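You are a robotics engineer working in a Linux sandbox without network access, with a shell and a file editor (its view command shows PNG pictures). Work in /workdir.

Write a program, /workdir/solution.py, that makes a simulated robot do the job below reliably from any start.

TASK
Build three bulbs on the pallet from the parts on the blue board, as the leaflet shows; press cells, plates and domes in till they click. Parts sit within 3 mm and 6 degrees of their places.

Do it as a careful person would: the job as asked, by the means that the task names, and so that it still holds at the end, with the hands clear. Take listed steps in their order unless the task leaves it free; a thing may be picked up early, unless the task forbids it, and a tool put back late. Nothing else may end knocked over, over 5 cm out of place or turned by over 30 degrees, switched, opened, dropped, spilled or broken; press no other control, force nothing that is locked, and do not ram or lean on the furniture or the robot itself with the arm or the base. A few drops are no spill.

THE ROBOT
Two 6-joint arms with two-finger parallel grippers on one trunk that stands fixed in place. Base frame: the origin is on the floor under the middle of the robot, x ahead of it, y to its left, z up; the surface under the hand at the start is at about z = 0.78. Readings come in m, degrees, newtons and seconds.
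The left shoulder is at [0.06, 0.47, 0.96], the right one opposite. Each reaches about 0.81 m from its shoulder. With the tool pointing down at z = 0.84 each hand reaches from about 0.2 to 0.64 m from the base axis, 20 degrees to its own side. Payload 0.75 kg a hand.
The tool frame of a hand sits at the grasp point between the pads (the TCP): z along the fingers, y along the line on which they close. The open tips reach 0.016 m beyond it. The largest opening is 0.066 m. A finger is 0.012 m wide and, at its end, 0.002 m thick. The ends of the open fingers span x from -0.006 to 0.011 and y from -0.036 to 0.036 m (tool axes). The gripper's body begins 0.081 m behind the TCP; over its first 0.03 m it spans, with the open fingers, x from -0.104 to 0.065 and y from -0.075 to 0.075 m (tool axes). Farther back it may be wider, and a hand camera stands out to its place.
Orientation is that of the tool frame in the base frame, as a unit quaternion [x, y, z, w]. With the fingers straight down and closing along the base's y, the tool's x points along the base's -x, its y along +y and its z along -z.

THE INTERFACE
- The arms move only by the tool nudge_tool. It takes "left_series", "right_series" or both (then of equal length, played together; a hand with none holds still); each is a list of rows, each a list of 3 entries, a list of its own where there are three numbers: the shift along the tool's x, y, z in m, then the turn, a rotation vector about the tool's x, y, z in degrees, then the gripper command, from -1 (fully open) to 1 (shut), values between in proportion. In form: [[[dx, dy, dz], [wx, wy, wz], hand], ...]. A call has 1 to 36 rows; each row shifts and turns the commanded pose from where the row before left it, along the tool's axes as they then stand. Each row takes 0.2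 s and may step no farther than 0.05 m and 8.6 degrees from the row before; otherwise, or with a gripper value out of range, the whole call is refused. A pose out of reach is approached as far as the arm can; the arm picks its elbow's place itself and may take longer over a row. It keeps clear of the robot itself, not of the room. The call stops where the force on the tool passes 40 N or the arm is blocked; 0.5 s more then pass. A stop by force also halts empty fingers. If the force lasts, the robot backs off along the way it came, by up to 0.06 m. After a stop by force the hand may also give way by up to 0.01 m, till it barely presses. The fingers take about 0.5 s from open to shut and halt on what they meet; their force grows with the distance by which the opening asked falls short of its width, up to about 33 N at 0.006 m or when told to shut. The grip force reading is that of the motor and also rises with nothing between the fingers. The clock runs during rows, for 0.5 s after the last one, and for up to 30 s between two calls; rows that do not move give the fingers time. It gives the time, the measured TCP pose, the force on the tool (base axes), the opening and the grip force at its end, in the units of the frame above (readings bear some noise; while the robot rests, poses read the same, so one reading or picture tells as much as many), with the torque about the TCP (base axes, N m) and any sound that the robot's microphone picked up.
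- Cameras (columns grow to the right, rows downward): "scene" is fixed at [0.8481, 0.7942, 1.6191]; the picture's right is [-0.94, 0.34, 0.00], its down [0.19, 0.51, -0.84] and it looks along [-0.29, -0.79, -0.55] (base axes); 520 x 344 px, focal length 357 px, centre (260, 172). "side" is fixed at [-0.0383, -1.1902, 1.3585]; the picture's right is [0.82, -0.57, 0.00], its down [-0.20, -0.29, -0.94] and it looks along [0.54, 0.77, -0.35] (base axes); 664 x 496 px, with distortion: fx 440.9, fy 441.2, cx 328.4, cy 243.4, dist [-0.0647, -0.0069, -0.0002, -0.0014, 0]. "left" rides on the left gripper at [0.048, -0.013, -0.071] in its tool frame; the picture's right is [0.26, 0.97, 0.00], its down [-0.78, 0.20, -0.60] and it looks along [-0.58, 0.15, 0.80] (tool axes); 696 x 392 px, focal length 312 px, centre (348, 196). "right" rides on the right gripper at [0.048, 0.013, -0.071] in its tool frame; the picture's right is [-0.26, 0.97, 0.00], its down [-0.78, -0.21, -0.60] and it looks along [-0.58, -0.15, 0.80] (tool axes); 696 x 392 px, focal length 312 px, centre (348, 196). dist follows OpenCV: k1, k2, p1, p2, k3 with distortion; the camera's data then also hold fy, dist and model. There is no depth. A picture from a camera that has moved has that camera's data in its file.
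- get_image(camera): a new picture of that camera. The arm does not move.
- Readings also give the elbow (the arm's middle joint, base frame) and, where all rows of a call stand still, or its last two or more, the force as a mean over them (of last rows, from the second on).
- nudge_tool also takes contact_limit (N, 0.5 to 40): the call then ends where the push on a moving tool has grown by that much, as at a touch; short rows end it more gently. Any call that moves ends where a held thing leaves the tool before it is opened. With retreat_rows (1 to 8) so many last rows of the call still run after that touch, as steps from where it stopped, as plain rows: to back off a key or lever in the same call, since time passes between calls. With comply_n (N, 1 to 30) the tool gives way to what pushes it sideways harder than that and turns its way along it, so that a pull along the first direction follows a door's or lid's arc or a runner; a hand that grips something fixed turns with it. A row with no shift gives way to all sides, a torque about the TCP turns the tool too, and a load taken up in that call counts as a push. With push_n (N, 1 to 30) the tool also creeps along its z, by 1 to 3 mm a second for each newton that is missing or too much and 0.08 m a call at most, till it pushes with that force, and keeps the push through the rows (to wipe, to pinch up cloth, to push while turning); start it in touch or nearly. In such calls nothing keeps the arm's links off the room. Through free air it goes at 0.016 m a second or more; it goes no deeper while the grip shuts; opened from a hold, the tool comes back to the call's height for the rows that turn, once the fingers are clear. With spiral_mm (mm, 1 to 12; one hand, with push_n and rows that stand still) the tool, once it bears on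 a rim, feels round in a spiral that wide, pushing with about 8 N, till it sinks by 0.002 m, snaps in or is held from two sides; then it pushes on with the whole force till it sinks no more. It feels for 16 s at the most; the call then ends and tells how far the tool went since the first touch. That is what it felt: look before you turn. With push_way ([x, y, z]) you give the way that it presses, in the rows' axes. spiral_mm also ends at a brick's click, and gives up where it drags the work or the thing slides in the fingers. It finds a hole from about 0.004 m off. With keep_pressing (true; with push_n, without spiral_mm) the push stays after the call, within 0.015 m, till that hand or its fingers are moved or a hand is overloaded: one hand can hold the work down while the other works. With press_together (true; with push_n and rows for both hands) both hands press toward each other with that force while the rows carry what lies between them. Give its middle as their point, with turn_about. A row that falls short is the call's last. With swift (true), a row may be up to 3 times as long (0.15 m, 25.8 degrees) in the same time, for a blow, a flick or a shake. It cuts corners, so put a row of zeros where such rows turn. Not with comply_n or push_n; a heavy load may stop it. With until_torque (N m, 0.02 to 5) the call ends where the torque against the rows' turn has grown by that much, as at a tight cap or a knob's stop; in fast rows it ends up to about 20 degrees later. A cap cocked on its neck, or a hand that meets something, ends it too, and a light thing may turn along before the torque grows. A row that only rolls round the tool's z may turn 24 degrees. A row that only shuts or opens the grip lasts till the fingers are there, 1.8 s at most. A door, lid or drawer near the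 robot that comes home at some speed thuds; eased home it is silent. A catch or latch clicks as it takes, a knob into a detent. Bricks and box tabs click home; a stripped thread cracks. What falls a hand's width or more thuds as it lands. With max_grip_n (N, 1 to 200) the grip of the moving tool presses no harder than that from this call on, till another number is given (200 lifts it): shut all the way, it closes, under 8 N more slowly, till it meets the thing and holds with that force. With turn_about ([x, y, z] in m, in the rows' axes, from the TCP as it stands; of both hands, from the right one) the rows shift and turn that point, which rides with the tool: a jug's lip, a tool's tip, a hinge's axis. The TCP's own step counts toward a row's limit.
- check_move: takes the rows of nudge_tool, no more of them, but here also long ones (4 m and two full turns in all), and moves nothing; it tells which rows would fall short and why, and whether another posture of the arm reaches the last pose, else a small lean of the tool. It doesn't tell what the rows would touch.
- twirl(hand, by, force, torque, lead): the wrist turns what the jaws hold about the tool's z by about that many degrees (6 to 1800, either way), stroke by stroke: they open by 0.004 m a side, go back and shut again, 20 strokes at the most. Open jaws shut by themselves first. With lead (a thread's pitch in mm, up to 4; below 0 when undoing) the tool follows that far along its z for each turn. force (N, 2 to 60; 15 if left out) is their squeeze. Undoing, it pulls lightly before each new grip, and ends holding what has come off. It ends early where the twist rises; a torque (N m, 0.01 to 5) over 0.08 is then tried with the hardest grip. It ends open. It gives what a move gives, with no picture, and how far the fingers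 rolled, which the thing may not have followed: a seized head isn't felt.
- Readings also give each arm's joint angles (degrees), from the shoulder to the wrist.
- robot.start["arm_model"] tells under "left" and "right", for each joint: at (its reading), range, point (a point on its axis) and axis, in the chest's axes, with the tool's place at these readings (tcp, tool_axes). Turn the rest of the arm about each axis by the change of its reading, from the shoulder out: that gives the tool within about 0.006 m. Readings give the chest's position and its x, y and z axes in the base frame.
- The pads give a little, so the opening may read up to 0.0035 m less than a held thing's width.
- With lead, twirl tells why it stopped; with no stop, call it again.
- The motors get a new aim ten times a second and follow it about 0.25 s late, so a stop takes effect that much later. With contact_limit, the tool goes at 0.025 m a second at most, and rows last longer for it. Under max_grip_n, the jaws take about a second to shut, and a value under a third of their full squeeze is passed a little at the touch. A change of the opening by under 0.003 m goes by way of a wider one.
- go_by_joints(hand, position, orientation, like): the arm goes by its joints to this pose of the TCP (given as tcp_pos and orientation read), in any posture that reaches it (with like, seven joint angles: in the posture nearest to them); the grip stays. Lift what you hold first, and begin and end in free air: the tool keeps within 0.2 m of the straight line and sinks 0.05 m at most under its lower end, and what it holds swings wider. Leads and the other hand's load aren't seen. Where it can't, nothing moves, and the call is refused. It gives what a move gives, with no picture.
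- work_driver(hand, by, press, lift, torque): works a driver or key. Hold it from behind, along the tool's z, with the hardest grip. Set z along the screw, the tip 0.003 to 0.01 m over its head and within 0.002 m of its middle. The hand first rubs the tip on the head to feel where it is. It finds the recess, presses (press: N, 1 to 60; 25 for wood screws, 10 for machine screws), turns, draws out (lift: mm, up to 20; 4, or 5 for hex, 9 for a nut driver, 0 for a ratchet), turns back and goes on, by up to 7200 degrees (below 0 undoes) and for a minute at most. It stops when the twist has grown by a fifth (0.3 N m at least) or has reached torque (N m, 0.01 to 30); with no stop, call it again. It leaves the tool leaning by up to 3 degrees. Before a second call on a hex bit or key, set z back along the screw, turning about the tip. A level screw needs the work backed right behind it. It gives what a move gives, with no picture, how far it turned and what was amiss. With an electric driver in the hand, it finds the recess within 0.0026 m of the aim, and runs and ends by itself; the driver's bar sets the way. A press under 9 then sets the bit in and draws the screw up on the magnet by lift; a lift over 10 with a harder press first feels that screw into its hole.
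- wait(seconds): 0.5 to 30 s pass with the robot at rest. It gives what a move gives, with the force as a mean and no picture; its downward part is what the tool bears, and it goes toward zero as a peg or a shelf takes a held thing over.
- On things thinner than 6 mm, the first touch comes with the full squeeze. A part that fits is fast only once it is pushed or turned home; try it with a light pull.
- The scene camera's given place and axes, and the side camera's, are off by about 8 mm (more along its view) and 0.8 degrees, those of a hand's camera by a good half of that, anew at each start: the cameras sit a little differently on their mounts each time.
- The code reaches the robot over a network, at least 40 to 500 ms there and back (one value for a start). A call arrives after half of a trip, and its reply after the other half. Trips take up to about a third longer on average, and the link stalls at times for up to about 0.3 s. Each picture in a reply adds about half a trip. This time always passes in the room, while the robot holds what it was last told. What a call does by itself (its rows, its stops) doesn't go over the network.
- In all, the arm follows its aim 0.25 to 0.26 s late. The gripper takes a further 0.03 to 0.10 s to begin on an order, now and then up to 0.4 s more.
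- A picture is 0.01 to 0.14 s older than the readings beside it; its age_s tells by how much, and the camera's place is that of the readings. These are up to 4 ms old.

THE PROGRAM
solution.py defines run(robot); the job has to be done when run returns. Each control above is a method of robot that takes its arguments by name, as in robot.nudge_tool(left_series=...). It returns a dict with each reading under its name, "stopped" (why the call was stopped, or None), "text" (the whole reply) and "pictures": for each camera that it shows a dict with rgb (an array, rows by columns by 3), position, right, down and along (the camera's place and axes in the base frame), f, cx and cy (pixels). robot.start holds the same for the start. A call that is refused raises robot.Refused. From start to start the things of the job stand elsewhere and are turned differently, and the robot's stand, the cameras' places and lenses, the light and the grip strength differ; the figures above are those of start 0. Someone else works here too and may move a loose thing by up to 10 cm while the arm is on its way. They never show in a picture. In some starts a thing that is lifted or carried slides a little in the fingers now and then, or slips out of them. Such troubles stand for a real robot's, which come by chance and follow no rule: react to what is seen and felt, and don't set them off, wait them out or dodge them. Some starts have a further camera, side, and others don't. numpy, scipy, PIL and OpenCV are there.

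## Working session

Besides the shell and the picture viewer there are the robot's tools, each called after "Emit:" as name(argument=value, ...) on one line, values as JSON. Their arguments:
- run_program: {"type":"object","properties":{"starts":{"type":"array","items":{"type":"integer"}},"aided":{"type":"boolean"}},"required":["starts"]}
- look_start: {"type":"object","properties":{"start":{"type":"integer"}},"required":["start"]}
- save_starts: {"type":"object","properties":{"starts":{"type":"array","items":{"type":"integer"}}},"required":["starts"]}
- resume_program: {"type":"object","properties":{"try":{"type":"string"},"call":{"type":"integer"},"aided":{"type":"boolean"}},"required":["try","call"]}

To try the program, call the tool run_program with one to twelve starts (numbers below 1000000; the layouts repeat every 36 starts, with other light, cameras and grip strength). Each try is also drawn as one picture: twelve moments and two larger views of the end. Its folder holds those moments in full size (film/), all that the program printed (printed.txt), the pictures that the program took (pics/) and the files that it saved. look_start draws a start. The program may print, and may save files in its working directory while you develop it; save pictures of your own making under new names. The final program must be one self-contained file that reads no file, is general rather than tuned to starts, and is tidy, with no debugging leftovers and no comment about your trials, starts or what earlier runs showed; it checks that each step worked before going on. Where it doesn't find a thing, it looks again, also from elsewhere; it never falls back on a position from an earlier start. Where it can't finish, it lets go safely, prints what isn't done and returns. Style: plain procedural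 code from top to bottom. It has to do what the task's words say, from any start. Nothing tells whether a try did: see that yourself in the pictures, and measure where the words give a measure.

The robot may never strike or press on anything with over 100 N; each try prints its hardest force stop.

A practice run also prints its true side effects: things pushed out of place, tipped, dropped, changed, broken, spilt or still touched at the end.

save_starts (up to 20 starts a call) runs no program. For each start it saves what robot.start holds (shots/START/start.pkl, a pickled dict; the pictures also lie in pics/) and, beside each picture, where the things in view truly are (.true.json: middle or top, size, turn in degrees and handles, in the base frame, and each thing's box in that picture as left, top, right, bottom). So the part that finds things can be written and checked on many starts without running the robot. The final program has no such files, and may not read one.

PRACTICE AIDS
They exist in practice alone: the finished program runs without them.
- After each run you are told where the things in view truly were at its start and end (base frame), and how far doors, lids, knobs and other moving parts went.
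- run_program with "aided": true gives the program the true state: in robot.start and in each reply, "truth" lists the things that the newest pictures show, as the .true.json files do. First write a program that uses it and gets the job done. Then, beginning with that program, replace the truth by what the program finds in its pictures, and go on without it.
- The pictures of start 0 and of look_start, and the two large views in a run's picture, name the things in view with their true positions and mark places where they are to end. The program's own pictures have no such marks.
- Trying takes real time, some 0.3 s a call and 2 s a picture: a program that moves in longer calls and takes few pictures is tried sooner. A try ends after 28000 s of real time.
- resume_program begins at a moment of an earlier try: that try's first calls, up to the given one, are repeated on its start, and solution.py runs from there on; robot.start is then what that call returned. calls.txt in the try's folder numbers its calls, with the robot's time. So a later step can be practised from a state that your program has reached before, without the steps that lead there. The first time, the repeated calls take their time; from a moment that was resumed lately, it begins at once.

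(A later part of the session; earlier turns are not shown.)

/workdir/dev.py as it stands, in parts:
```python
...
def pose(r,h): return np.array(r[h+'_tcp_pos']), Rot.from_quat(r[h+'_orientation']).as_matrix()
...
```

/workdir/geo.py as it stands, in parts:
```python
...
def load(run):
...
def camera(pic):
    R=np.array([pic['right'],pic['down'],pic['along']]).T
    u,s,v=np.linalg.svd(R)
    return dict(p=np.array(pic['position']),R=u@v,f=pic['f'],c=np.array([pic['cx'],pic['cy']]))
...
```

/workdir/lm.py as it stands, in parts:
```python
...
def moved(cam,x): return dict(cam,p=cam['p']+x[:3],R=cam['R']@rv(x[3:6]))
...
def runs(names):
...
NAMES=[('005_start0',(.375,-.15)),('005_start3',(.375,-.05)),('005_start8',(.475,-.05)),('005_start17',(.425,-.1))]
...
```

View /workdir/v/a.png

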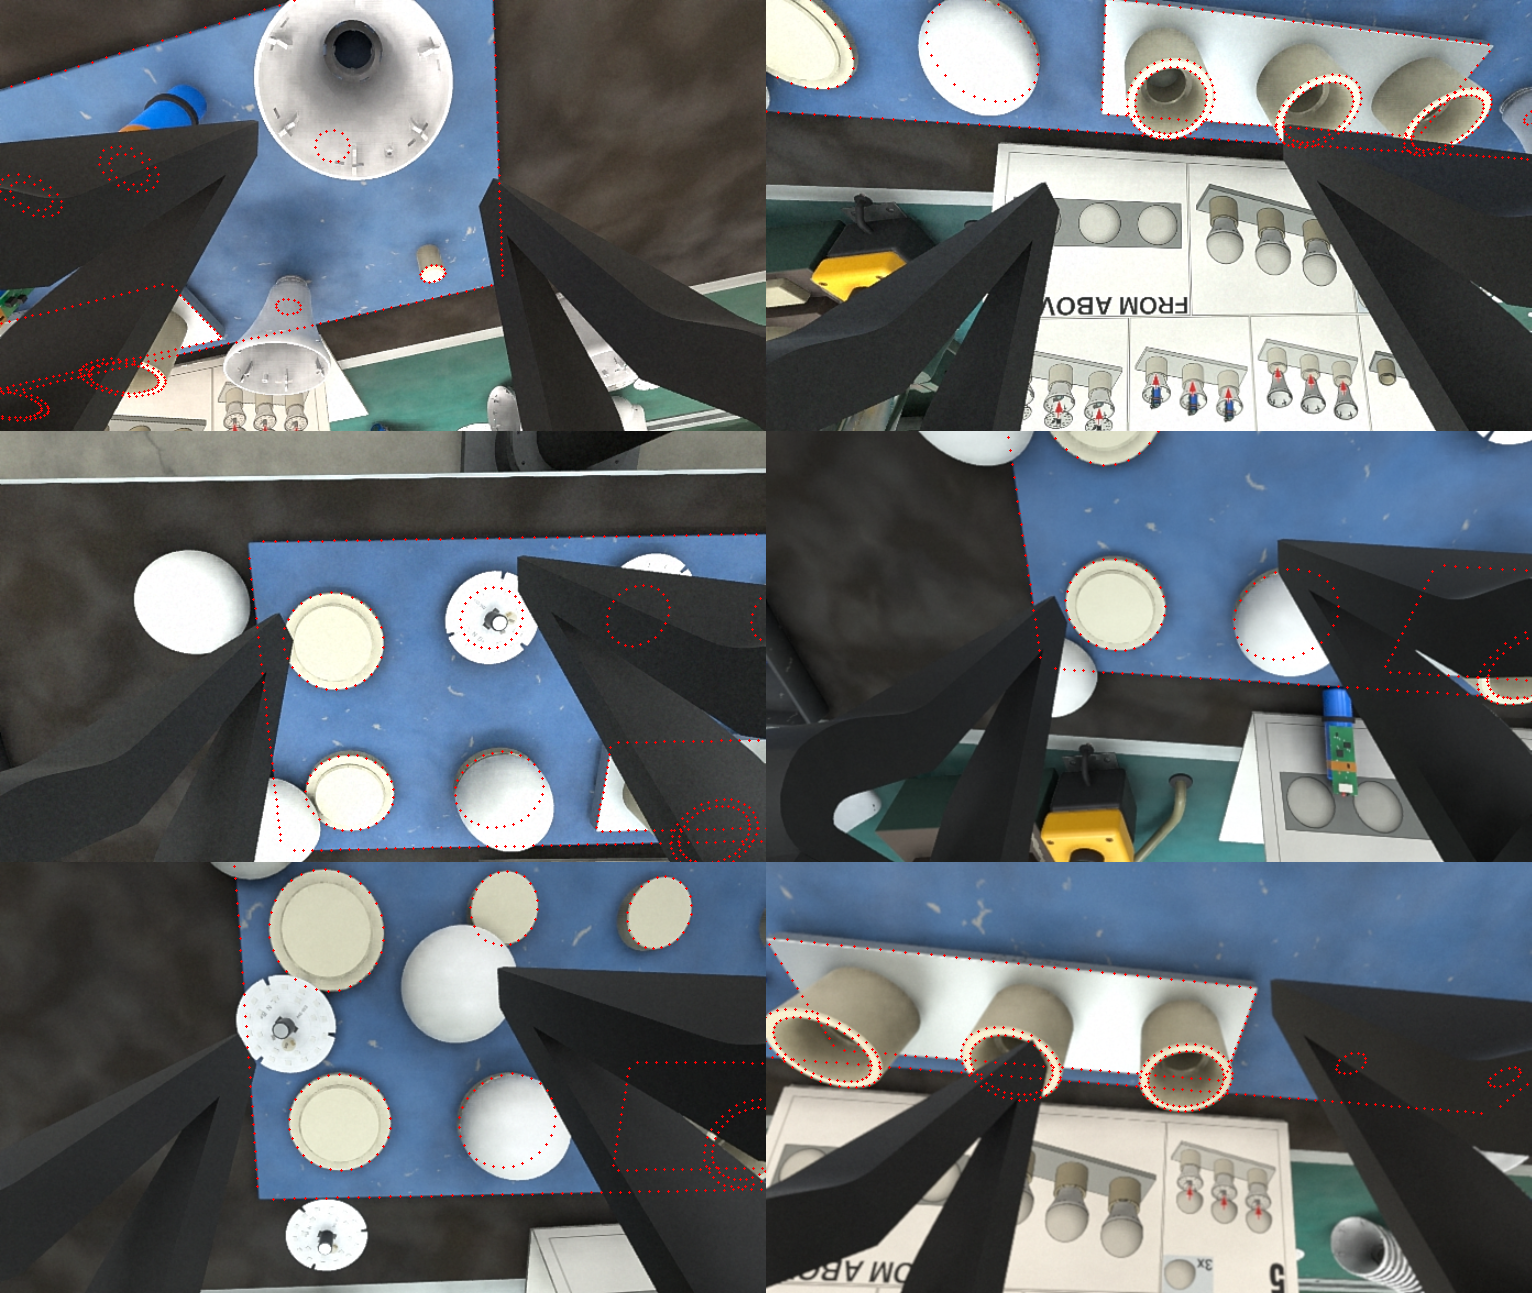

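```bash
cd /workdir
cat > kin.py <<'E'
from lm import *
def fk(model,q):
    idx=[0,1,3,4,5,6];R=np.eye(3);t=np.zeros(3);ax=[];pt=[]
    for i in idx:
        a=np.array(model['axis'][i]);a/=np.linalg.norm(a);p=np.array(model['point'][i])+[0,0,.96]
        ax.append(R@a);pt.append(R@p+t);Q=rv(a*(q[i]-model['at'][i]));t=t+R@(p-Q@p);R=R@Q
    P=R@(np.array(model['tcp'])+[0,0,.96])+t
    return P,R@np.array(model['tool_axes']).T,np.array(ax),np.array(pt)
def data():
    V=runs(NAMES);D,XS,q,C=pickle.load(open('lm2.pkl','rb'));out=[]
    for v,x,qq,c in zip(V,XS,q,C):
        if qq[0]>.3 or qq[2]<50: continue
        h=v['cam'];cam=moved(v['c'],x);Rt=cam['R']@v['mount']['R'].T;pt=cam['p']-Rt@v['mount']['p'];p0,R0=v['tool']
        e=np.r_[pt-p0,Rot.from_matrix(Rt@R0.T).as_rotvec()]
        ja=np.array(v['r'][h+'_joint angles']);P,R,ax,ptj=fk(v['model'],ja)
        J=np.vstack([np.cross(ax,p0-ptj).T,ax.T])
        out.append(dict(run=v['run'],h=h,e=e,J=J,q=ja[[0,1,3,4,5,6]],p=p0,R=R0,ax=ax,pt=ptj,sd=np.sqrt(np.diag(c)),cmd=v['cmd'],fk=P-p0,r=v['r']))
    return out
if __name__=='__main__':
    O=data();pickle.dump(O,open('kin.pkl','wb'))
    np.set_printoptions(precision=1,floatmode='fixed')
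    for run,h in((0,'left'),(0,'right'),(3,'right')):
        print(run,h)
        for o in O:
            if o['run']==run and o['h']==h:
                print(o['q'].round(0).astype(int),'e',o['e'][:3]*1000,np.degrees(o['e'][3:]),'dq',np.degrees(np.linalg.solve(o['J'],o['e'])))
E
python3 kin.py
```

```text
0 left
[45 19 82 14 93 44] e [-0.6 -1.4  0.4] [-1.7  0.2 -0.8] dq [-0.3 -0.5  0.7  1.0 -0.9 -1.6]
[45 19 82 14 93 44] e [-0.7 -1.8  0.6] [-1.7  0.2 -0.8] dq [-0.3 -0.4  0.6  1.1 -0.9 -1.6]
[ 56  13 102  -6  67  31] e [-1.0 -1.9  0.4] [-1.2  0.7 -1.0] dq [-0.3 -0.3  0.3  1.2 -0.7 -1.8]
[50 17 95 16 75 54] e [-0.5 -1.9  0.9] [-1.5  0.1 -0.6] dq [-0.2 -0.4  0.5  1.1 -0.9 -1.5]
[47 17 81  4 89  1] e [-0.7 -1.8  0.7] [-1.5  0.5 -1.0] dq [-0.3 -0.3  0.4  1.2 -0.7 -1.6]
[47 28 66  6 79 12] e [-0.1 -1.8  1.5] [-1.2  0.1 -1.1] dq [-0.3 -0.3  0.3  1.1 -0.6 -1.5]
[50 16 88  5 80 25] e [-0.7 -1.8  0.5] [-1.4  0.4 -1.0] dq [-0.3 -0.3  0.4  1.1 -0.8 -1.6]
[57 35 57 -4 91 38] e [-0.6 -1.4  0.6] [-1.2  0.6 -1.2] dq [-0.3 -0.5  0.6  1.1 -0.9 -1.4]
[52 35 66 -3 70 12] e [-1.0 -1.8  1.7] [-0.9  0.2 -1.0] dq [-0.1 -0.4  0.4  0.9 -0.7 -1.3]
[66 40 53 -2 82 37] e [-0.9 -2.0  1.7] [-1.1  0.6 -1.2] dq [-0.2 -0.4  0.5  1.1 -0.9 -1.4]
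[ 37  43  53  16 102  46] e [-0.7 -1.5  0.3] [-1.7 -0.0 -0.8] dq [-0.2 -0.7  1.2  0.9 -1.2 -1.5]
[ 48   4 102   4  65  52] e [-0.2 -1.4  1.1] [-1.2  0.0 -0.9] dq [-0.3 -0.3  0.4  1.1 -0.8 -1.6]
[ 56  -5 114  -1  63  33] e [ 0.4 -1.2  0.4] [-1.3  0.4 -1.2] dq [-0.7 -0.3  0.3  1.5 -0.9 -2.3]
[ 58  31  60  10 102  31] e [-1.4 -1.7  0.5] [-1.6  0.7 -1.0] dq [-0.2 -0.5  0.8  1.1 -1.1 -1.5]
0 right
[ 35   6 100  12  90  33] e [-1.6  1.8  3.5] [ 2.5  2.1 -3.1] dq [-1.7 -0.3  0.2  3.6  0.3  0.5]
[ 35   6 100  12  90  33] e [-1.7  1.8  3.4] [ 2.5  2.1 -3.1] dq [-1.7 -0.3  0.2  3.6  0.3  0.5]
[ 15   8 101  -1  81  22] e [-0.8  2.7  0.3] [ 3.0  1.0 -3.4] dq [-1.5  0.1 -0.3  3.5  0.4  0.7]
[ 33   1 108  -4  60  10] e [-1.0 -0.8  0.3] [ 3.3  2.2 -3.2] dq [-1.8 -0.1 -0.1  4.1  0.3  0.1]
[ 35   1 104   9  88   9] e [-2.0  2.3  3.0] [ 2.6  2.2 -3.1] dq [-1.7 -0.2  0.1  3.6  0.4  0.5]
[ 26   4 110   1  89  10] e [-2.5  2.9  1.1] [ 2.6  1.5 -3.6] dq [-1.7 -0.2  0.1  3.5  0.2  0.4]
[40 18 94  5 78 40] e [-1.6  0.2  2.7] [ 2.5  2.2 -3.5] dq [-1.6 -0.4  0.3  3.7  0.2  0.5]
[  7  -4 123  -1  82 -10] e [-0.2  4.9  0.3] [ 2.9  0.7 -3.9] dq [-1.8  0.3 -0.3  3.5  0.4  0.4]
[48 17 83 -5 74  7] e [-1.6 -1.7  0.7] [ 2.7  2.8 -2.7] dq [-1.6 -0.4  0.2  3.9  0.1  0.5]
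[56 21 80 -3 66 35] e [-0.3 -2.8  1.8] [ 2.3  3.2 -2.8] dq [-1.6 -0.6  0.5  3.9  0.0  0.5]
[ 37  29  79  10 100  22] e [-1.0  0.7  4.0] [ 2.3  2.1 -3.2] dq [-1.6 -0.3  0.3  3.5  0.3  0.6]
[58 16 97  4 69 17] e [-1.7 -1.0  2.4] [ 1.8  3.0 -3.5] dq [-1.6 -0.5  0.4  3.8  0.1  0.5]
[37 16 91 -4 88 -9] e [-2.4  0.5  0.6] [ 2.7  2.1 -3.2] dq [-1.7 -0.2 -0.0  3.7  0.3  0.5]
[ 22  -3 109   2  71  16] e [-0.7  1.5  1.2] [ 3.4  1.6 -3.2] dq [-1.9  0.0 -0.2  3.9  0.4  0.2]
[32 16 93  1 83 42] e [-2.1  0.5  1.9] [ 2.9  1.9 -3.3] dq [-1.7 -0.4  0.2  3.7  0.2  0.4]
[61 33 57  0 82 43] e [-0.2 -2.9  2.9] [ 2.0  3.4 -2.1] dq [-1.5 -0.7  0.7  3.8 -0.0  0.7]
[59 29 72  0 90 31] e [-1.7 -1.9  2.7] [ 1.8  2.9 -2.9] dq [-1.5 -0.6  0.5  3.6  0.1  0.7]
3 right
[40 13 91 13 92 38] e [ 0.9 -2.2  2.0] [ 0.4  2.2 -2.2] dq [-1.3  0.4 -0.5  1.9  1.3  0.8]
[40 13 90 13 92 38] e [ 0.9 -2.3  1.8] [ 0.4  2.2 -2.2] dq [-1.3  0.4 -0.5  1.9  1.3  0.7]
[46 17 92 -3 64 11] e [ 0.9 -4.0 -1.2] [ 0.7  2.2 -2.7] dq [-1.2  0.4 -0.5  2.1  1.2  0.8]
[ 22  36  55   4 111   6] e [ 1.4 -1.6  1.3] [ 1.0  1.9 -2.0] dq [-1.1  1.3 -2.1  2.1  2.2  1.1]
[54 42 53 -6 80 31] e [ 1.9 -5.4 -2.2] [ 0.4  2.1 -2.2] dq [-1.1  0.2 -0.2  1.9  1.0  0.8]
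[ 26   7  96   0 100   3] e [ 0.0 -1.0  1.1] [ 1.0  1.8 -2.3] dq [-1.4  0.6 -0.7  2.0  1.2  0.5]
[ 32   2 106  -9  71  -4] e [ 0.2 -1.9 -0.9] [ 1.2  2.0 -2.8] dq [-1.4  0.7 -0.9  2.2  1.3  0.6]
[15 12 87 10 84  1] e [1.3 0.1 1.6] [ 1.7  2.0 -2.2] dq [-1.1  0.9 -1.3  2.2  1.7  1.0]
[48 25 74 -7 78 28] e [ 1.6 -3.9 -1.2] [ 0.6  2.2 -2.5] dq [-1.2  0.6 -0.9  2.0  1.5  0.8]
[33 19 90 -7 93 -3] e [-0.5 -1.7  0.4] [ 0.7  1.6 -2.7] dq [-1.2  0.5 -0.8  1.9  1.3  0.8]
[ 15   7 103   4  71 -16] e [0.8 0.0 0.8] [ 1.8  1.8 -2.6] dq [-1.2  0.8 -1.1  2.3  1.5  0.7]
[29 28 81  7 77 -3] e [ 0.8 -2.0  1.2] [ 1.1  2.1 -2.6] dq [-1.2  0.6 -0.9  2.1  1.5  0.9]
[ 39   4 114   1  65  21] e [ 0.5 -3.0  0.1] [ 0.7  2.1 -2.9] dq [-1.6  0.4 -0.5  2.1  1.3  0.4]
[ 39 -14 119  -7  63   0] e [ 0.9 -2.0 -0.4] [ 1.1  2.5 -2.7] dq [-1.8  0.8 -1.0  2.6  1.5  0.0]
[42 26 81 -8 81  0] e [ 0.3 -4.0 -0.8] [ 0.8  1.8 -2.6] dq [-1.3  0.3 -0.4  2.0  1.0  0.6]
[ 43  -4 124 -14  52  36] e [ 1.0 -5.1 -1.2] [ 0.9  2.0 -3.2] dq [-1.8  0.4 -0.5  2.5  1.1 -0.1]
[40 25 87 23 78 39] e [-4.3  0.6  8.4] [ 1.9 -0.5 -2.4] dq [-0.2 -2.6  2.7  1.7 -2.2  0.9]
[17 17 85  9 99 18] e [ 1.0 -0.6  2.2] [ 1.3  1.8 -2.2] dq [-1.2  0.8 -1.0  2.1  1.5  0.8]
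```

```bash
cd /workdir; cat > kin2.py <<'E'
from kin import *
O=pickle.load(open('kin.pkl','rb'))
O=[o for o in O if o['sd'][:3].max()<.0012]
print(len(O),np.median([o['sd'] for o in O],0))
def design(o,terms):
    C=[];S=[]
    J=o['J'];R=o['R'];Z=np.zeros((3,3))
    if 'q' in terms: C.append(J);S+=[.035]*6
    if 'tool' in terms: C.append(np.vstack([R,Z]));S+=[.01]*3
    if 'toolr' in terms: C.append(np.vstack([Z,R]));S+=[.006]*3
    if 'base' in terms: C.append(np.vstack([np.eye(3),Z]));S+=[.01]*3
    if 'baser' in terms:
        a=np.eye(3)[:2];C.append(np.vstack([np.cross(a,o['p']-o['pt'][0]).T,a.T]));S+=[.01]*2
    if 'sag' in terms:
        pts=[(o['pt'][1]+o['pt'][2])/2,(o['pt'][2]+o['pt'][4])/2,(o['pt'][4]+o['p'])/2];m=[.8,.9,.9];first=[1,3,6]
        tau=np.array([sum(mm*np.cross(p-o['pt'][j],[0,0,-9.8])@o['ax'][j] for p,mm,f in zip(pts,m,(1,2,5)) if j<=f) for j in range(6)])
        C.append((J*tau)[:,1:5]);S+=[.003,.003,.02,.02]
    if 'gain' in terms:
        C.append(J*np.radians(o['q']-[35,15,90,0,85,20]));S+=[.02]*6
    if 'play' in terms:
        p,Rc=o['cmd'];d=np.linalg.solve(J,np.r_[p-o['p'],Rot.from_matrix(Rc@R.T).as_rotvec()]);C.append(J*np.tanh(d/.003));S+=[.003]*6
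    return np.hstack(C),np.array(S)
W=1/np.array([.0005]*3+[.002]*3)
for terms in(['q'],['q','tool'],['q','base'],['q','tool','base'],['q','tool','toolr'],['q','base','toolr'],['q','base','sag'],['q','tool','sag'],['q','base','gain'],['q','base','play'],['q','tool','base','toolr','baser'],['q','tool','base','toolr','baser','sag'],['q','tool','base','toolr','baser','sag','gain'],['q','tool','base','toolr','baser','sag','play']):
    E=[];TH=[]
    for run in range(4):
        for h in('left','right'):
            G=[o for o in O if o['run']==run and o['h']==h]
            def fit(G):
                A=np.vstack([design(o,terms)[0]*W[:,None] for o in G]);b=np.concatenate([o['e']*W for o in G]);S=design(G[0],terms)[1];w=np.ones(len(b))
                for _ in range(4):
                    th=np.linalg.solve(A.T@(w[:,None]*A)+np.diag(1/S**2),A.T@(w*b));r=(A@th-b).reshape(-1,6);w=np.repeat(1/(1+(r**2).mean(1)/4),6)
                return th
            for i,o in enumerate(G): E.append(design(o,terms)[0]@fit(G[:i]+G[i+1:])-o['e'])
            TH.append(fit(G))
    E=np.abs(E)*[1e3,1e3,1e3,57,57,57]
    print(terms,np.median(E,0).round(2),np.percentile(E,90,axis=0).round(2))
    if terms in(['q','tool','base','toolr','baser','sag'],): print((np.array(TH)*1000).round(1))
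E
python3 kin2.py
```

```text
104 [0.0006 0.0005 0.0004 0.1286 0.1065 0.0522]
['q'] [0.38 0.45 0.38 0.08 0.07 0.05] [1.05 1.5  1.23 0.23 0.16 0.11]
['q', 'tool'] [0.44 0.42 0.31 0.07 0.07 0.05] [1.02 1.3  1.07 0.16 0.14 0.1 ]
['q', 'base'] [0.3  0.31 0.28 0.05 0.06 0.03] [0.62 0.7  0.69 0.14 0.14 0.08]
['q', 'tool', 'base'] [0.17 0.24 0.18 0.05 0.06 0.03] [0.47 0.53 0.52 0.15 0.14 0.08]
['q', 'tool', 'toolr'] [0.38 0.38 0.31 0.05 0.05 0.04] [0.95 1.2  1.09 0.16 0.14 0.1 ]
['q', 'base', 'toolr'] [0.28 0.29 0.24 0.05 0.04 0.03] [0.59 0.61 0.62 0.14 0.12 0.08]
['q', 'base', 'sag'] [0.28 0.26 0.24 0.05 0.06 0.03] [0.61 0.7  0.56 0.14 0.13 0.09]
['q', 'tool', 'sag'] [0.33 0.38 0.22 0.06 0.07 0.05] [0.96 0.94 0.73 0.17 0.14 0.1 ]
['q', 'base', 'gain'] [0.27 0.3  0.29 0.05 0.06 0.04] [0.57 0.64 0.61 0.15 0.13 0.12]
['q', 'base', 'play'] [0.29 0.33 0.29 0.05 0.06 0.04] [0.72 0.72 0.75 0.14 0.14 0.1 ]
['q', 'tool', 'base', 'toolr', 'baser'] [0.17 0.16 0.16 0.03 0.03 0.02] [0.39 0.4  0.39 0.08 0.1  0.07]
['q', 'tool', 'base', 'toolr', 'baser', 'sag'] [0.19 0.18 0.15 0.03 0.03 0.02] [0.41 0.41 0.37 0.09 0.11 0.07]
[[ -1.8  -6.8   0.7  11.9  -9.9 -22.   -0.9  -0.1   1.7   2.9   0.7   0.7  -1.5   1.1   1.3   0.    5.9   0.   -0.   -1.8   2.3]
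 [-16.8  -3.4   2.9  60.2   5.8  21.1  -0.7  -0.5   0.7  -2.9  -0.8   0.6   1.9  -2.4   0.7   3.2   1.9  -0.2  -0.2  -0.7  -1.3]
 [  4.7   4.5  -1.8 -20.9  53.7  -2.6  -1.2   0.2   1.1   1.3   1.1   0.1  10.2  -1.6   1.3   1.8  -2.1  -0.    0.    0.5   2.7]
 [  4.7   8.1   0.7 -13.5  21.4  57.1  -1.1  -0.1   1.9  -1.7  -0.9   1.7   5.6   0.6   3.   -1.2  -4.6  -0.3   0.3   1.6   2.4]
 [  5.3   4.   -0.  -20.6  14.9 -12.9  -0.8  -0.4   1.9   1.8  -0.4   0.4   2.2  -1.    2.6   0.5   1.2  -0.2  -0.4   2.2   3.3]
 [ -1.9 -14.8  14.1   7.   -7.2 -19.3  -1.2  -0.1   1.3  -3.1  -0.4  -0.7   1.   -0.    1.8  -2.7   6.8   0.1  -0.5   1.8   1.1]
 [ -3.6   0.4  -5.2   9.3  21.6  37.1  -1.2  -0.9   1.1   1.8   0.9  -1.1   2.9   0.7   1.   -3.    6.3  -0.3   0.3   5.1  -0.9]
 [ -9.7  11.8   2.8  37.1  15.9  24.2  -1.4   0.1   1.6  -2.   -1.4   0.8   4.7  -3.2   3.7   3.1  -6.8  -0.1  -0.1   0.9   1.4]]
['q', 'tool', 'base', 'toolr', 'baser', 'sag', 'gain'] [0.17 0.16 0.15 0.03 0.03 0.03] [0.42 0.38 0.39 0.08 0.11 0.08]
['q', 'tool', 'base', 'toolr', 'baser', 'sag', 'play'] [0.18 0.18 0.18 0.03 0.03 0.02] [0.44 0.43 0.4  0.09 0.11 0.08]
```

```bash
cd /workdir
cat > t.py <<'E'
from kin import *
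np.set_printoptions(precision=2,floatmode='fixed')
for run in('005_start0','005_start17'):
  log=pickle.load(open(f'runs/{run}/log.pkl','rb'));st=log[0][2]
  for h in('right',):
    last=np.array(st[h+'_joint angles'])
    for k,a,r in log:
        if k=='nudge' and a[0]==h:
            ja=np.array(r[h+'_joint angles']);P,R,ax,ptj=fk(st['arm_model'][h],ja);p0,R0=pose(r,h);J=np.vstack([np.cross(ax,p0-ptj).T,ax.T])
            p,Rc=a[3];d=np.degrees(np.linalg.solve(J,np.r_[p-p0,Rot.from_matrix(Rc@R0.T).as_rotvec()]))
            f=np.r_[r.get(h+'_mean force',r[h+'_ft_force']),r[h+'_torque']]
            print((ja-last)[[0,1,3,4,5,6]].round().astype(int),d,((p-p0)*1000).round(1),J.T@f);last=ja
E
python3 t.py
```

```text
[-18 -32  35   0  -5 -17] [-0.12 -0.22  0.72 -0.13 -0.28 -0.14] [-0.90 -1.70 -2.90] [ 0.19 -0.04 -0.98  0.15 -0.63  0.05]
[  2  31 -10  11  -4   1] [ 0.06  1.22 -1.64 -0.15  0.46 -0.18] [5.50 3.60 0.10] [ 0.38  0.01  1.08  0.05  0.66 -0.01]
[0 0 0 0 0 0] [ 0.10  1.05 -1.45 -0.29  0.40 -0.13] [5.00 2.90 0.10] [ 0.07  0.21  1.23 -0.15  0.62  0.02]
[0 0 0 0 0 0] [ 0.08  1.05 -1.41 -0.30  0.36 -0.15] [ 5.00  2.80 -0.10] [-0.08  0.20  0.96 -0.12  0.45  0.05]
[0 0 0 0 0 0] [ 0.06  1.02 -1.34 -0.29  0.33 -0.07] [ 4.90  2.60 -0.20] [-0.02  0.00  0.58 -0.09  0.37  0.03]
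[0 0 0 0 0 0] [ 0.03  1.00 -1.31 -0.29  0.33 -0.09] [ 4.90  2.40 -0.20] [ 0.02 -0.02  0.62 -0.06  0.45  0.03]
[-20   1   1 -13  -9 -11] [-0.28  0.57 -0.66 -1.00 -0.05 -0.13] [ 4.70 -4.10 -0.60] [-0.05  0.14  0.89  0.06  0.54  0.08]
[ 18  -7   7  -3 -22 -12] [ 0.36 -0.80  0.81 -0.59 -0.34 -0.04] [-2.90 -1.00  1.20] [-0.00  0.04 -1.16  0.04 -0.73  0.06]
[ 2  1 -3 13 29 -1] [ 0.31  0.24 -0.25 -0.14 -0.10  0.32] [ 0.50  1.80 -0.40] [ 0.10  0.27  1.29 -0.14  0.66 -0.03]
[-9  3  6 -7  0  1] [-0.24  0.15  0.61 -0.45  0.25  0.37] [-2.50 -4.30 -2.50] [ 0.07 -0.35 -0.35  0.03  0.02 -0.06]
[ 13  14 -17   3 -11  30] [ 0.10  0.04  0.22 -0.24 -0.58  0.34] [ 0.60  0.30 -1.60] [ 0.07  0.43  1.39 -0.07  0.78 -0.06]
[-10  14 -20  -3  23 -43] [-0.19 -0.05  0.25 -0.62 -0.26 -0.24] [ 1.40 -3.20 -1.00] [0.12 0.36 1.28 0.09 0.77 0.05]
[-22 -36  49  -2 -18  -7] [-0.49 -0.21 -0.02 -0.82  0.16 -0.20] [ 0.20 -4.80  1.10] [ 0.03 -0.03 -0.99  0.06 -0.55  0.07]
[ 27  42 -63  12  26  34] [ 0.49 -0.09  0.33  0.03 -0.37  0.52] [-2.50  3.10 -1.10] [ 0.13  0.50  1.42 -0.12  0.88 -0.02]
[ 15 -21  23 -16 -34 -17] [ 0.18 -1.15  0.84 -0.40 -0.40 -0.55] [-1.90 -1.90  4.80] [ 0.08 -0.26 -1.55  0.05 -1.01  0.05]
[ 8  4 -2  2 -9 29] [ 0.05  0.54 -0.89  0.08  0.23 -0.15] [1.20 3.10 0.40] [-0.06  0.33  1.23  0.03  0.83 -0.06]
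[-19   8  -1  13  34 -13] [-0.16  0.02 -0.19 -0.09 -0.01 -0.12] [ 1.60 -0.60  0.40] [ 0.02  0.33  1.55 -0.18  0.94  0.05]
[ 21 -13  18  -6 -31  -4] [-0.04 -1.00  0.75 -0.10 -0.40 -0.57] [-0.50 -2.00  3.60] [ 0.00  0.18 -1.27  0.07 -0.93  0.02]
[-21   0  -6  -8  19 -26] [-0.01  0.37 -0.39 -0.61 -0.21 -0.01] [ 3.40 -0.20 -0.80] [-0.07  0.22  1.42  0.10  0.84  0.05]
[-15 -19  19   7 -17  25] [-0.36 -0.48 -0.07 -0.60  0.28  0.38] [ 0.80 -4.10  3.10] [ 0.05 -0.03 -1.12  0.02 -0.71 -0.07]
[ 37  14  -3 -17 -13  32] [-0.14  0.41 -0.34  0.15 -0.51 -0.40] [ 1.90  2.60 -1.20] [-0.19  0.12  1.09  0.09  0.68  0.01]
[-26   5 -14  15  25  -6] [ 0.24  0.42 -1.06 -0.17  0.52  0.14] [2.30 2.80 2.00] [-0.12  0.20  1.30 -0.07  0.75  0.06]
[ 28  17 -36   0  -2   1] [ 0.24 -0.07  0.08  0.25 -0.67 -0.36] [-1.70  3.30  0.50] [-0.02  0.62  1.75 -0.00  1.33  0.05]
[ -2  -4  16   0   9 -12] [-0.22 -2.34  2.33 -0.23 -0.81 -0.03] [-1.30 -7.10  7.60] [ 0.18 -0.15 -1.64  0.16 -1.29  0.05]
[-27 -54  39   1   3   1] [ 0.25 -0.13 -0.27 -0.43  0.80 -0.01] [-1.60 -1.60  1.90] [-0.02 -0.29 -0.91  0.04 -0.37  0.08]
[-21 -47  41   0   4 -21] [ 0.21  0.03 -0.33 -0.40  0.96  0.30] [-1.60 -1.70  1.60] [ 0.16 -0.18 -1.15  0.13 -0.61  0.03]
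[  8  38 -20  12  -2   6] [ 0.69  0.36 -0.33  0.02  0.19  0.59] [-2.50  3.70 -0.70] [-0.07  0.21  1.28 -0.27  0.71 -0.02]
[0 0 0 0 0 0] [ 0.61  0.22 -0.16 -0.08  0.23  0.64] [-2.70  2.50 -0.60] [ 0.10  0.06  0.91 -0.19  0.56 -0.08]
[0 0 0 0 0 0] [ 0.61  0.06  0.03 -0.14 -0.02  0.50] [-2.60  2.30 -0.60] [ 0.06  0.14  1.07 -0.15  0.60 -0.07]
[0 0 0 0 0 0] [ 0.52  0.05  0.15 -0.18 -0.10  0.27] [-2.30  1.60 -1.20] [ 0.02  0.10  0.75 -0.15  0.49  0.01]
[0 0 0 0 0 0] [ 0.54 -0.02  0.24 -0.31 -0.17  0.52] [-2.30  1.20 -1.30] [-0.01  0.01  0.68 -0.07  0.41  0.08]
[  6   4   1 -16 -28 -28] [ 0.41  0.74 -0.21 -0.26  0.30 -0.16] [-1.90  1.50 -4.80] [ 0.10 -0.66 -0.48  0.07 -0.01  0.04]
[-24  19 -37   7  48  -5] [ 0.08  0.07 -0.51 -0.52  0.36  0.12] [ 0.90 -0.80  1.80] [-0.05  0.15  1.13 -0.08  0.89  0.09]
[ 32   6  -2 -10 -31  25] [ 0.03  0.23 -0.34 -0.16  0.09  0.27] [ 0.80  0.50 -0.30] [-0.23  0.47  1.42 -0.01  1.18 -0.04]
[ -2 -27  48   4 -17  23] [-0.57 -0.72  0.33  0.09 -0.14 -0.03] [ 2.50 -2.90  3.60] [ 0.24  0.21 -1.09  0.05 -0.82 -0.04]
[ -2  -7  -2   7   1 -22] [-0.23 -0.59 -0.88  0.09  0.48 -0.47] [2.80 1.20 9.00] [0.15 0.80 0.56 0.06 0.00 0.05]
[-24  -1  -3  -4  36 -30] [-0.28  0.86 -1.34 -0.88  0.92 -0.24] [ 5.10 -2.50  1.50] [0.13 0.08 0.98 0.11 0.49 0.02]
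[  6  -6  10  -9 -29  -7] [ 0.43 -0.53  0.19 -0.71  0.03 -0.22] [-0.90 -0.10  2.70] [ 0.05  0.12 -1.00  0.01 -0.67  0.03]
[-17  10 -18  19  13   5] [ 0.07  0.47 -0.82 -0.50  0.14  0.73] [ 3.40 -0.30  0.50] [ 0.19  0.32  1.20 -0.09  0.66 -0.08]
[ 33  13 -14 -17  -6  26] [-0.01  0.48 -0.62 -0.28  0.05  0.25] [ 2.40  1.20 -0.70] [-0.12  0.42  1.42  0.05  0.91 -0.05]
[-16  -6  16  -1  15 -30] [-0.51 -1.15  0.70 -0.75 -0.08 -0.49] [ 0.60 -6.50  5.00] [ 0.27  0.03 -1.31  0.11 -1.00  0.08]
[-18 -12  14  11 -22 -13] [-0.05 -0.72 -0.15 -0.71  0.17  0.02] [ 1.00 -2.40  5.30] [-0.03  0.06 -1.09  0.03 -0.72  0.05]
[ 14  20 -22   3   6  13] [ 0.27  0.70 -1.20 -0.37  0.75  0.73] [1.90 2.10 0.10] [ 0.23  0.20  1.21 -0.06  0.81 -0.07]
[  9 -24  32  -6 -13  24] [ 0.14  0.20 -0.27 -0.51 -0.07  0.19] [ 1.80  0.40 -0.00] [-0.09 -0.05 -1.10 -0.04 -0.65 -0.04]
[  0 -18   6  -8  -2 -22] [ 0.12 -0.34  0.47 -0.69 -0.26 -0.09] [-0.20 -2.00 -0.40] [ 0.03 -0.20 -1.15 -0.04 -0.56  0.04]
[  3  40 -38  -1  18   0] [ 0.44  0.36 -0.52 -0.49  0.10 -0.02] [ 0.50  2.80 -0.20] [-0.30  0.27  1.08 -0.03  0.67  0.06]
[  1 -30  43  -6 -29  36] [ 0.84 -0.71  0.36 -0.69  0.49  1.14] [-3.80  0.30  2.40] [-0.09 -0.06 -0.96 -0.15 -0.53 -0.02]
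[ -3  29 -36  37  26   3] [-0.27 -0.16  0.64 -0.15 -0.54  0.19] [ 0.90 -2.70 -2.10] [ 0.37  0.07  1.04 -0.11  0.71 -0.06]
[-23  -8  -2 -14  21 -21] [ 0.18 -1.04  0.15 -0.65 -0.22  0.13] [-0.20 -1.10  5.50] [-0.12  0.66  0.06 -0.04 -0.30  0.05]
[ 14 -42  25  -8  -5  13] [ 1.70 -0.26  0.37 -0.86  0.23  1.51] [-4.10  1.90 -1.00] [-0.04 -0.27 -0.90 -0.02 -0.40 -0.03]
```

```bash
cd /workdir; cat > t.py <<'E'
from kin import *
from scipy.optimize import least_squares
rows=[]
for run,_ in NAMES:
    st,V=load(run)
    for h in('left','right'):
        o=np.array([np.r_[(camera(v['pic'])['p']-pose(v['r'],h)[0])@pose(v['r'],h)[1]*1000,Rot.from_matrix(pose(v['r'],h)[1].T@camera(v['pic'])['R']).as_rotvec(degrees=True)] for v in V if v['cam']==h])
        print(run,h,o.mean(0).round(2),o.std(0).round(2),((camera(st['pictures'][h])['p']-pose(st,h)[0])@pose(st,h)[1]*1000).round(2))
        rows+=[(h,*pose(v['r'],h),np.array(v['r'][h+'_elbow']),np.array(v['r'][h+'_joint angles'])) for v in V if v['cam']==h]
def link(h,p,R,U,F,H):
    S=np.array([.06,.47 if h=='left' else -.47,.96]);z=R[:,2];W=p-H*z;d=W-S;D=np.linalg.norm(d);out=np.array([d[0],d[1],0])/np.hypot(*d[:2]);up=np.array([0,0,1.])
    el=np.arctan2(d[2],np.hypot(*d[:2]))+np.arccos(np.clip((U*U+D*D-F*F)/(2*U*D),-1,1));E=S+U*(np.cos(el)*out+np.sin(el)*up);f=(W-E)/F;b=np.cross(f,z);b/=np.linalg.norm(b);side=np.cross(up,out)
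    ang=lambda a,b,n:np.degrees(np.arctan2(np.cross(a,b)@n,a@b))
    return E,np.array([90-np.degrees(el),ang(side,b,f),ang(f,z,b),ang(b,R[:,1],z)])
s=least_squares(lambda x:np.concatenate([link(h,p,R,*x)[0]-E for h,p,R,E,q in rows]),[.306,.3,.2]);print(s.x,s.fun.std(),abs(s.fun).max())
for h,p,R,E,q in rows[::19]+rows[8::19]: print(h,link(h,p,R,*s.x)[1].round(1),q[[1,4,5,6]])
E
python3 t.py
```

```text
005_start0 left [ 47.56 -13.1  -70.45 -31.15 -24.01  72.46] [0.15 0.25 0.13 0.05 0.05 0.04] [ 47.48 -13.33 -70.28]
005_start0 right [ 47.71  12.17 -70.21 -25.73 -33.42 100.82] [0.22 0.23 0.18 0.06 0.05 0.04] [ 47.49  12.02 -70.26]
005_start3 left [ 48.26 -13.07 -70.35 -31.17 -23.88  72.41] [0.15 0.11 0.14 0.04 0.05 0.04] [ 48.43 -13.15 -70.29]
005_start3 right [ 48.48  12.55 -70.3  -25.74 -33.28 100.76] [0.25 0.24 0.22 0.06 0.05 0.07] [ 48.47  12.52 -70.16]
005_start8 left [ 47.53 -12.65 -70.47 -31.12 -23.91  72.51] [0.19 0.23 0.22 0.07 0.04 0.04] [ 47.59 -12.96 -70.45]
005_start8 right [ 47.39  12.57 -70.41 -25.67 -33.32 100.85] [0.19 0.21 0.25 0.05 0.05 0.05] [ 47.54  12.57 -70.1 ]
005_start17 left [ 47.99 -12.43 -70.54 -31.16 -24.01  72.46] [0.19 0.11 0.2  0.04 0.03 0.06] [ 47.92 -12.56 -70.54]
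005_start17 right [ 47.94  13.17 -70.44 -25.69 -33.42 100.81] [0.19 0.18 0.17 0.06 0.06 0.04] [ 47.97  13.27 -70.61]
[0.3058 0.2999 0.1999] 0.0003383335686042546 0.0008719749110775304
left [ 30.4 -14.   92.9 -44.3] [19.2 14.1 93.  44.3]
right [17.8 11.5 90.5 33.3] [ 6.5 11.5 90.4 33.2]
left [ 18.4 -11.2  90.9 -33.5] [ 7.2 11.2 91.  33.4]
right [30.4 14.  93.7 44.1] [19.1 14.1 93.6 44. ]
left [ 18.4 -11.3  90.9 -33.2] [ 7.2 11.3 90.9 33.2]
right [30.7 14.3 93.9 44.2] [19.4 14.2 93.9 44.2]
left [ 23.9 -13.   91.6 -39.2] [12.7 13.  91.7 39.2]
right [24.3 13.1 92.  38.4] [13.1 13.1 91.8 38.4]
left [ 27.5  -4.5  80.5 -24.9] [16.2  4.6 80.5 24.8]
right [ 48.8  10.9 108.4  23.4] [ 37.6  11.  108.4  23.4]
left [ 11.6 -11.1  48.6   3.5] [ 0.4 11.1 48.7 -3.5]
right [45.8 16.  98.7 23.9] [34.6 16.1 98.7 23.8]
left [ 37.1   4.6  73.3 -15.6] [25.9 -4.5 73.4 15.6]
right [ 48.1  24.7 107.   43.8] [ 36.9  24.7 107.   43.7]
left [ 29.5  -0.7  76.1 -15.1] [18.3  0.7 76.2 15.1]
right [23.6 10.3 83.9  1.4] [12.3 10.3 83.8  1.3]
```

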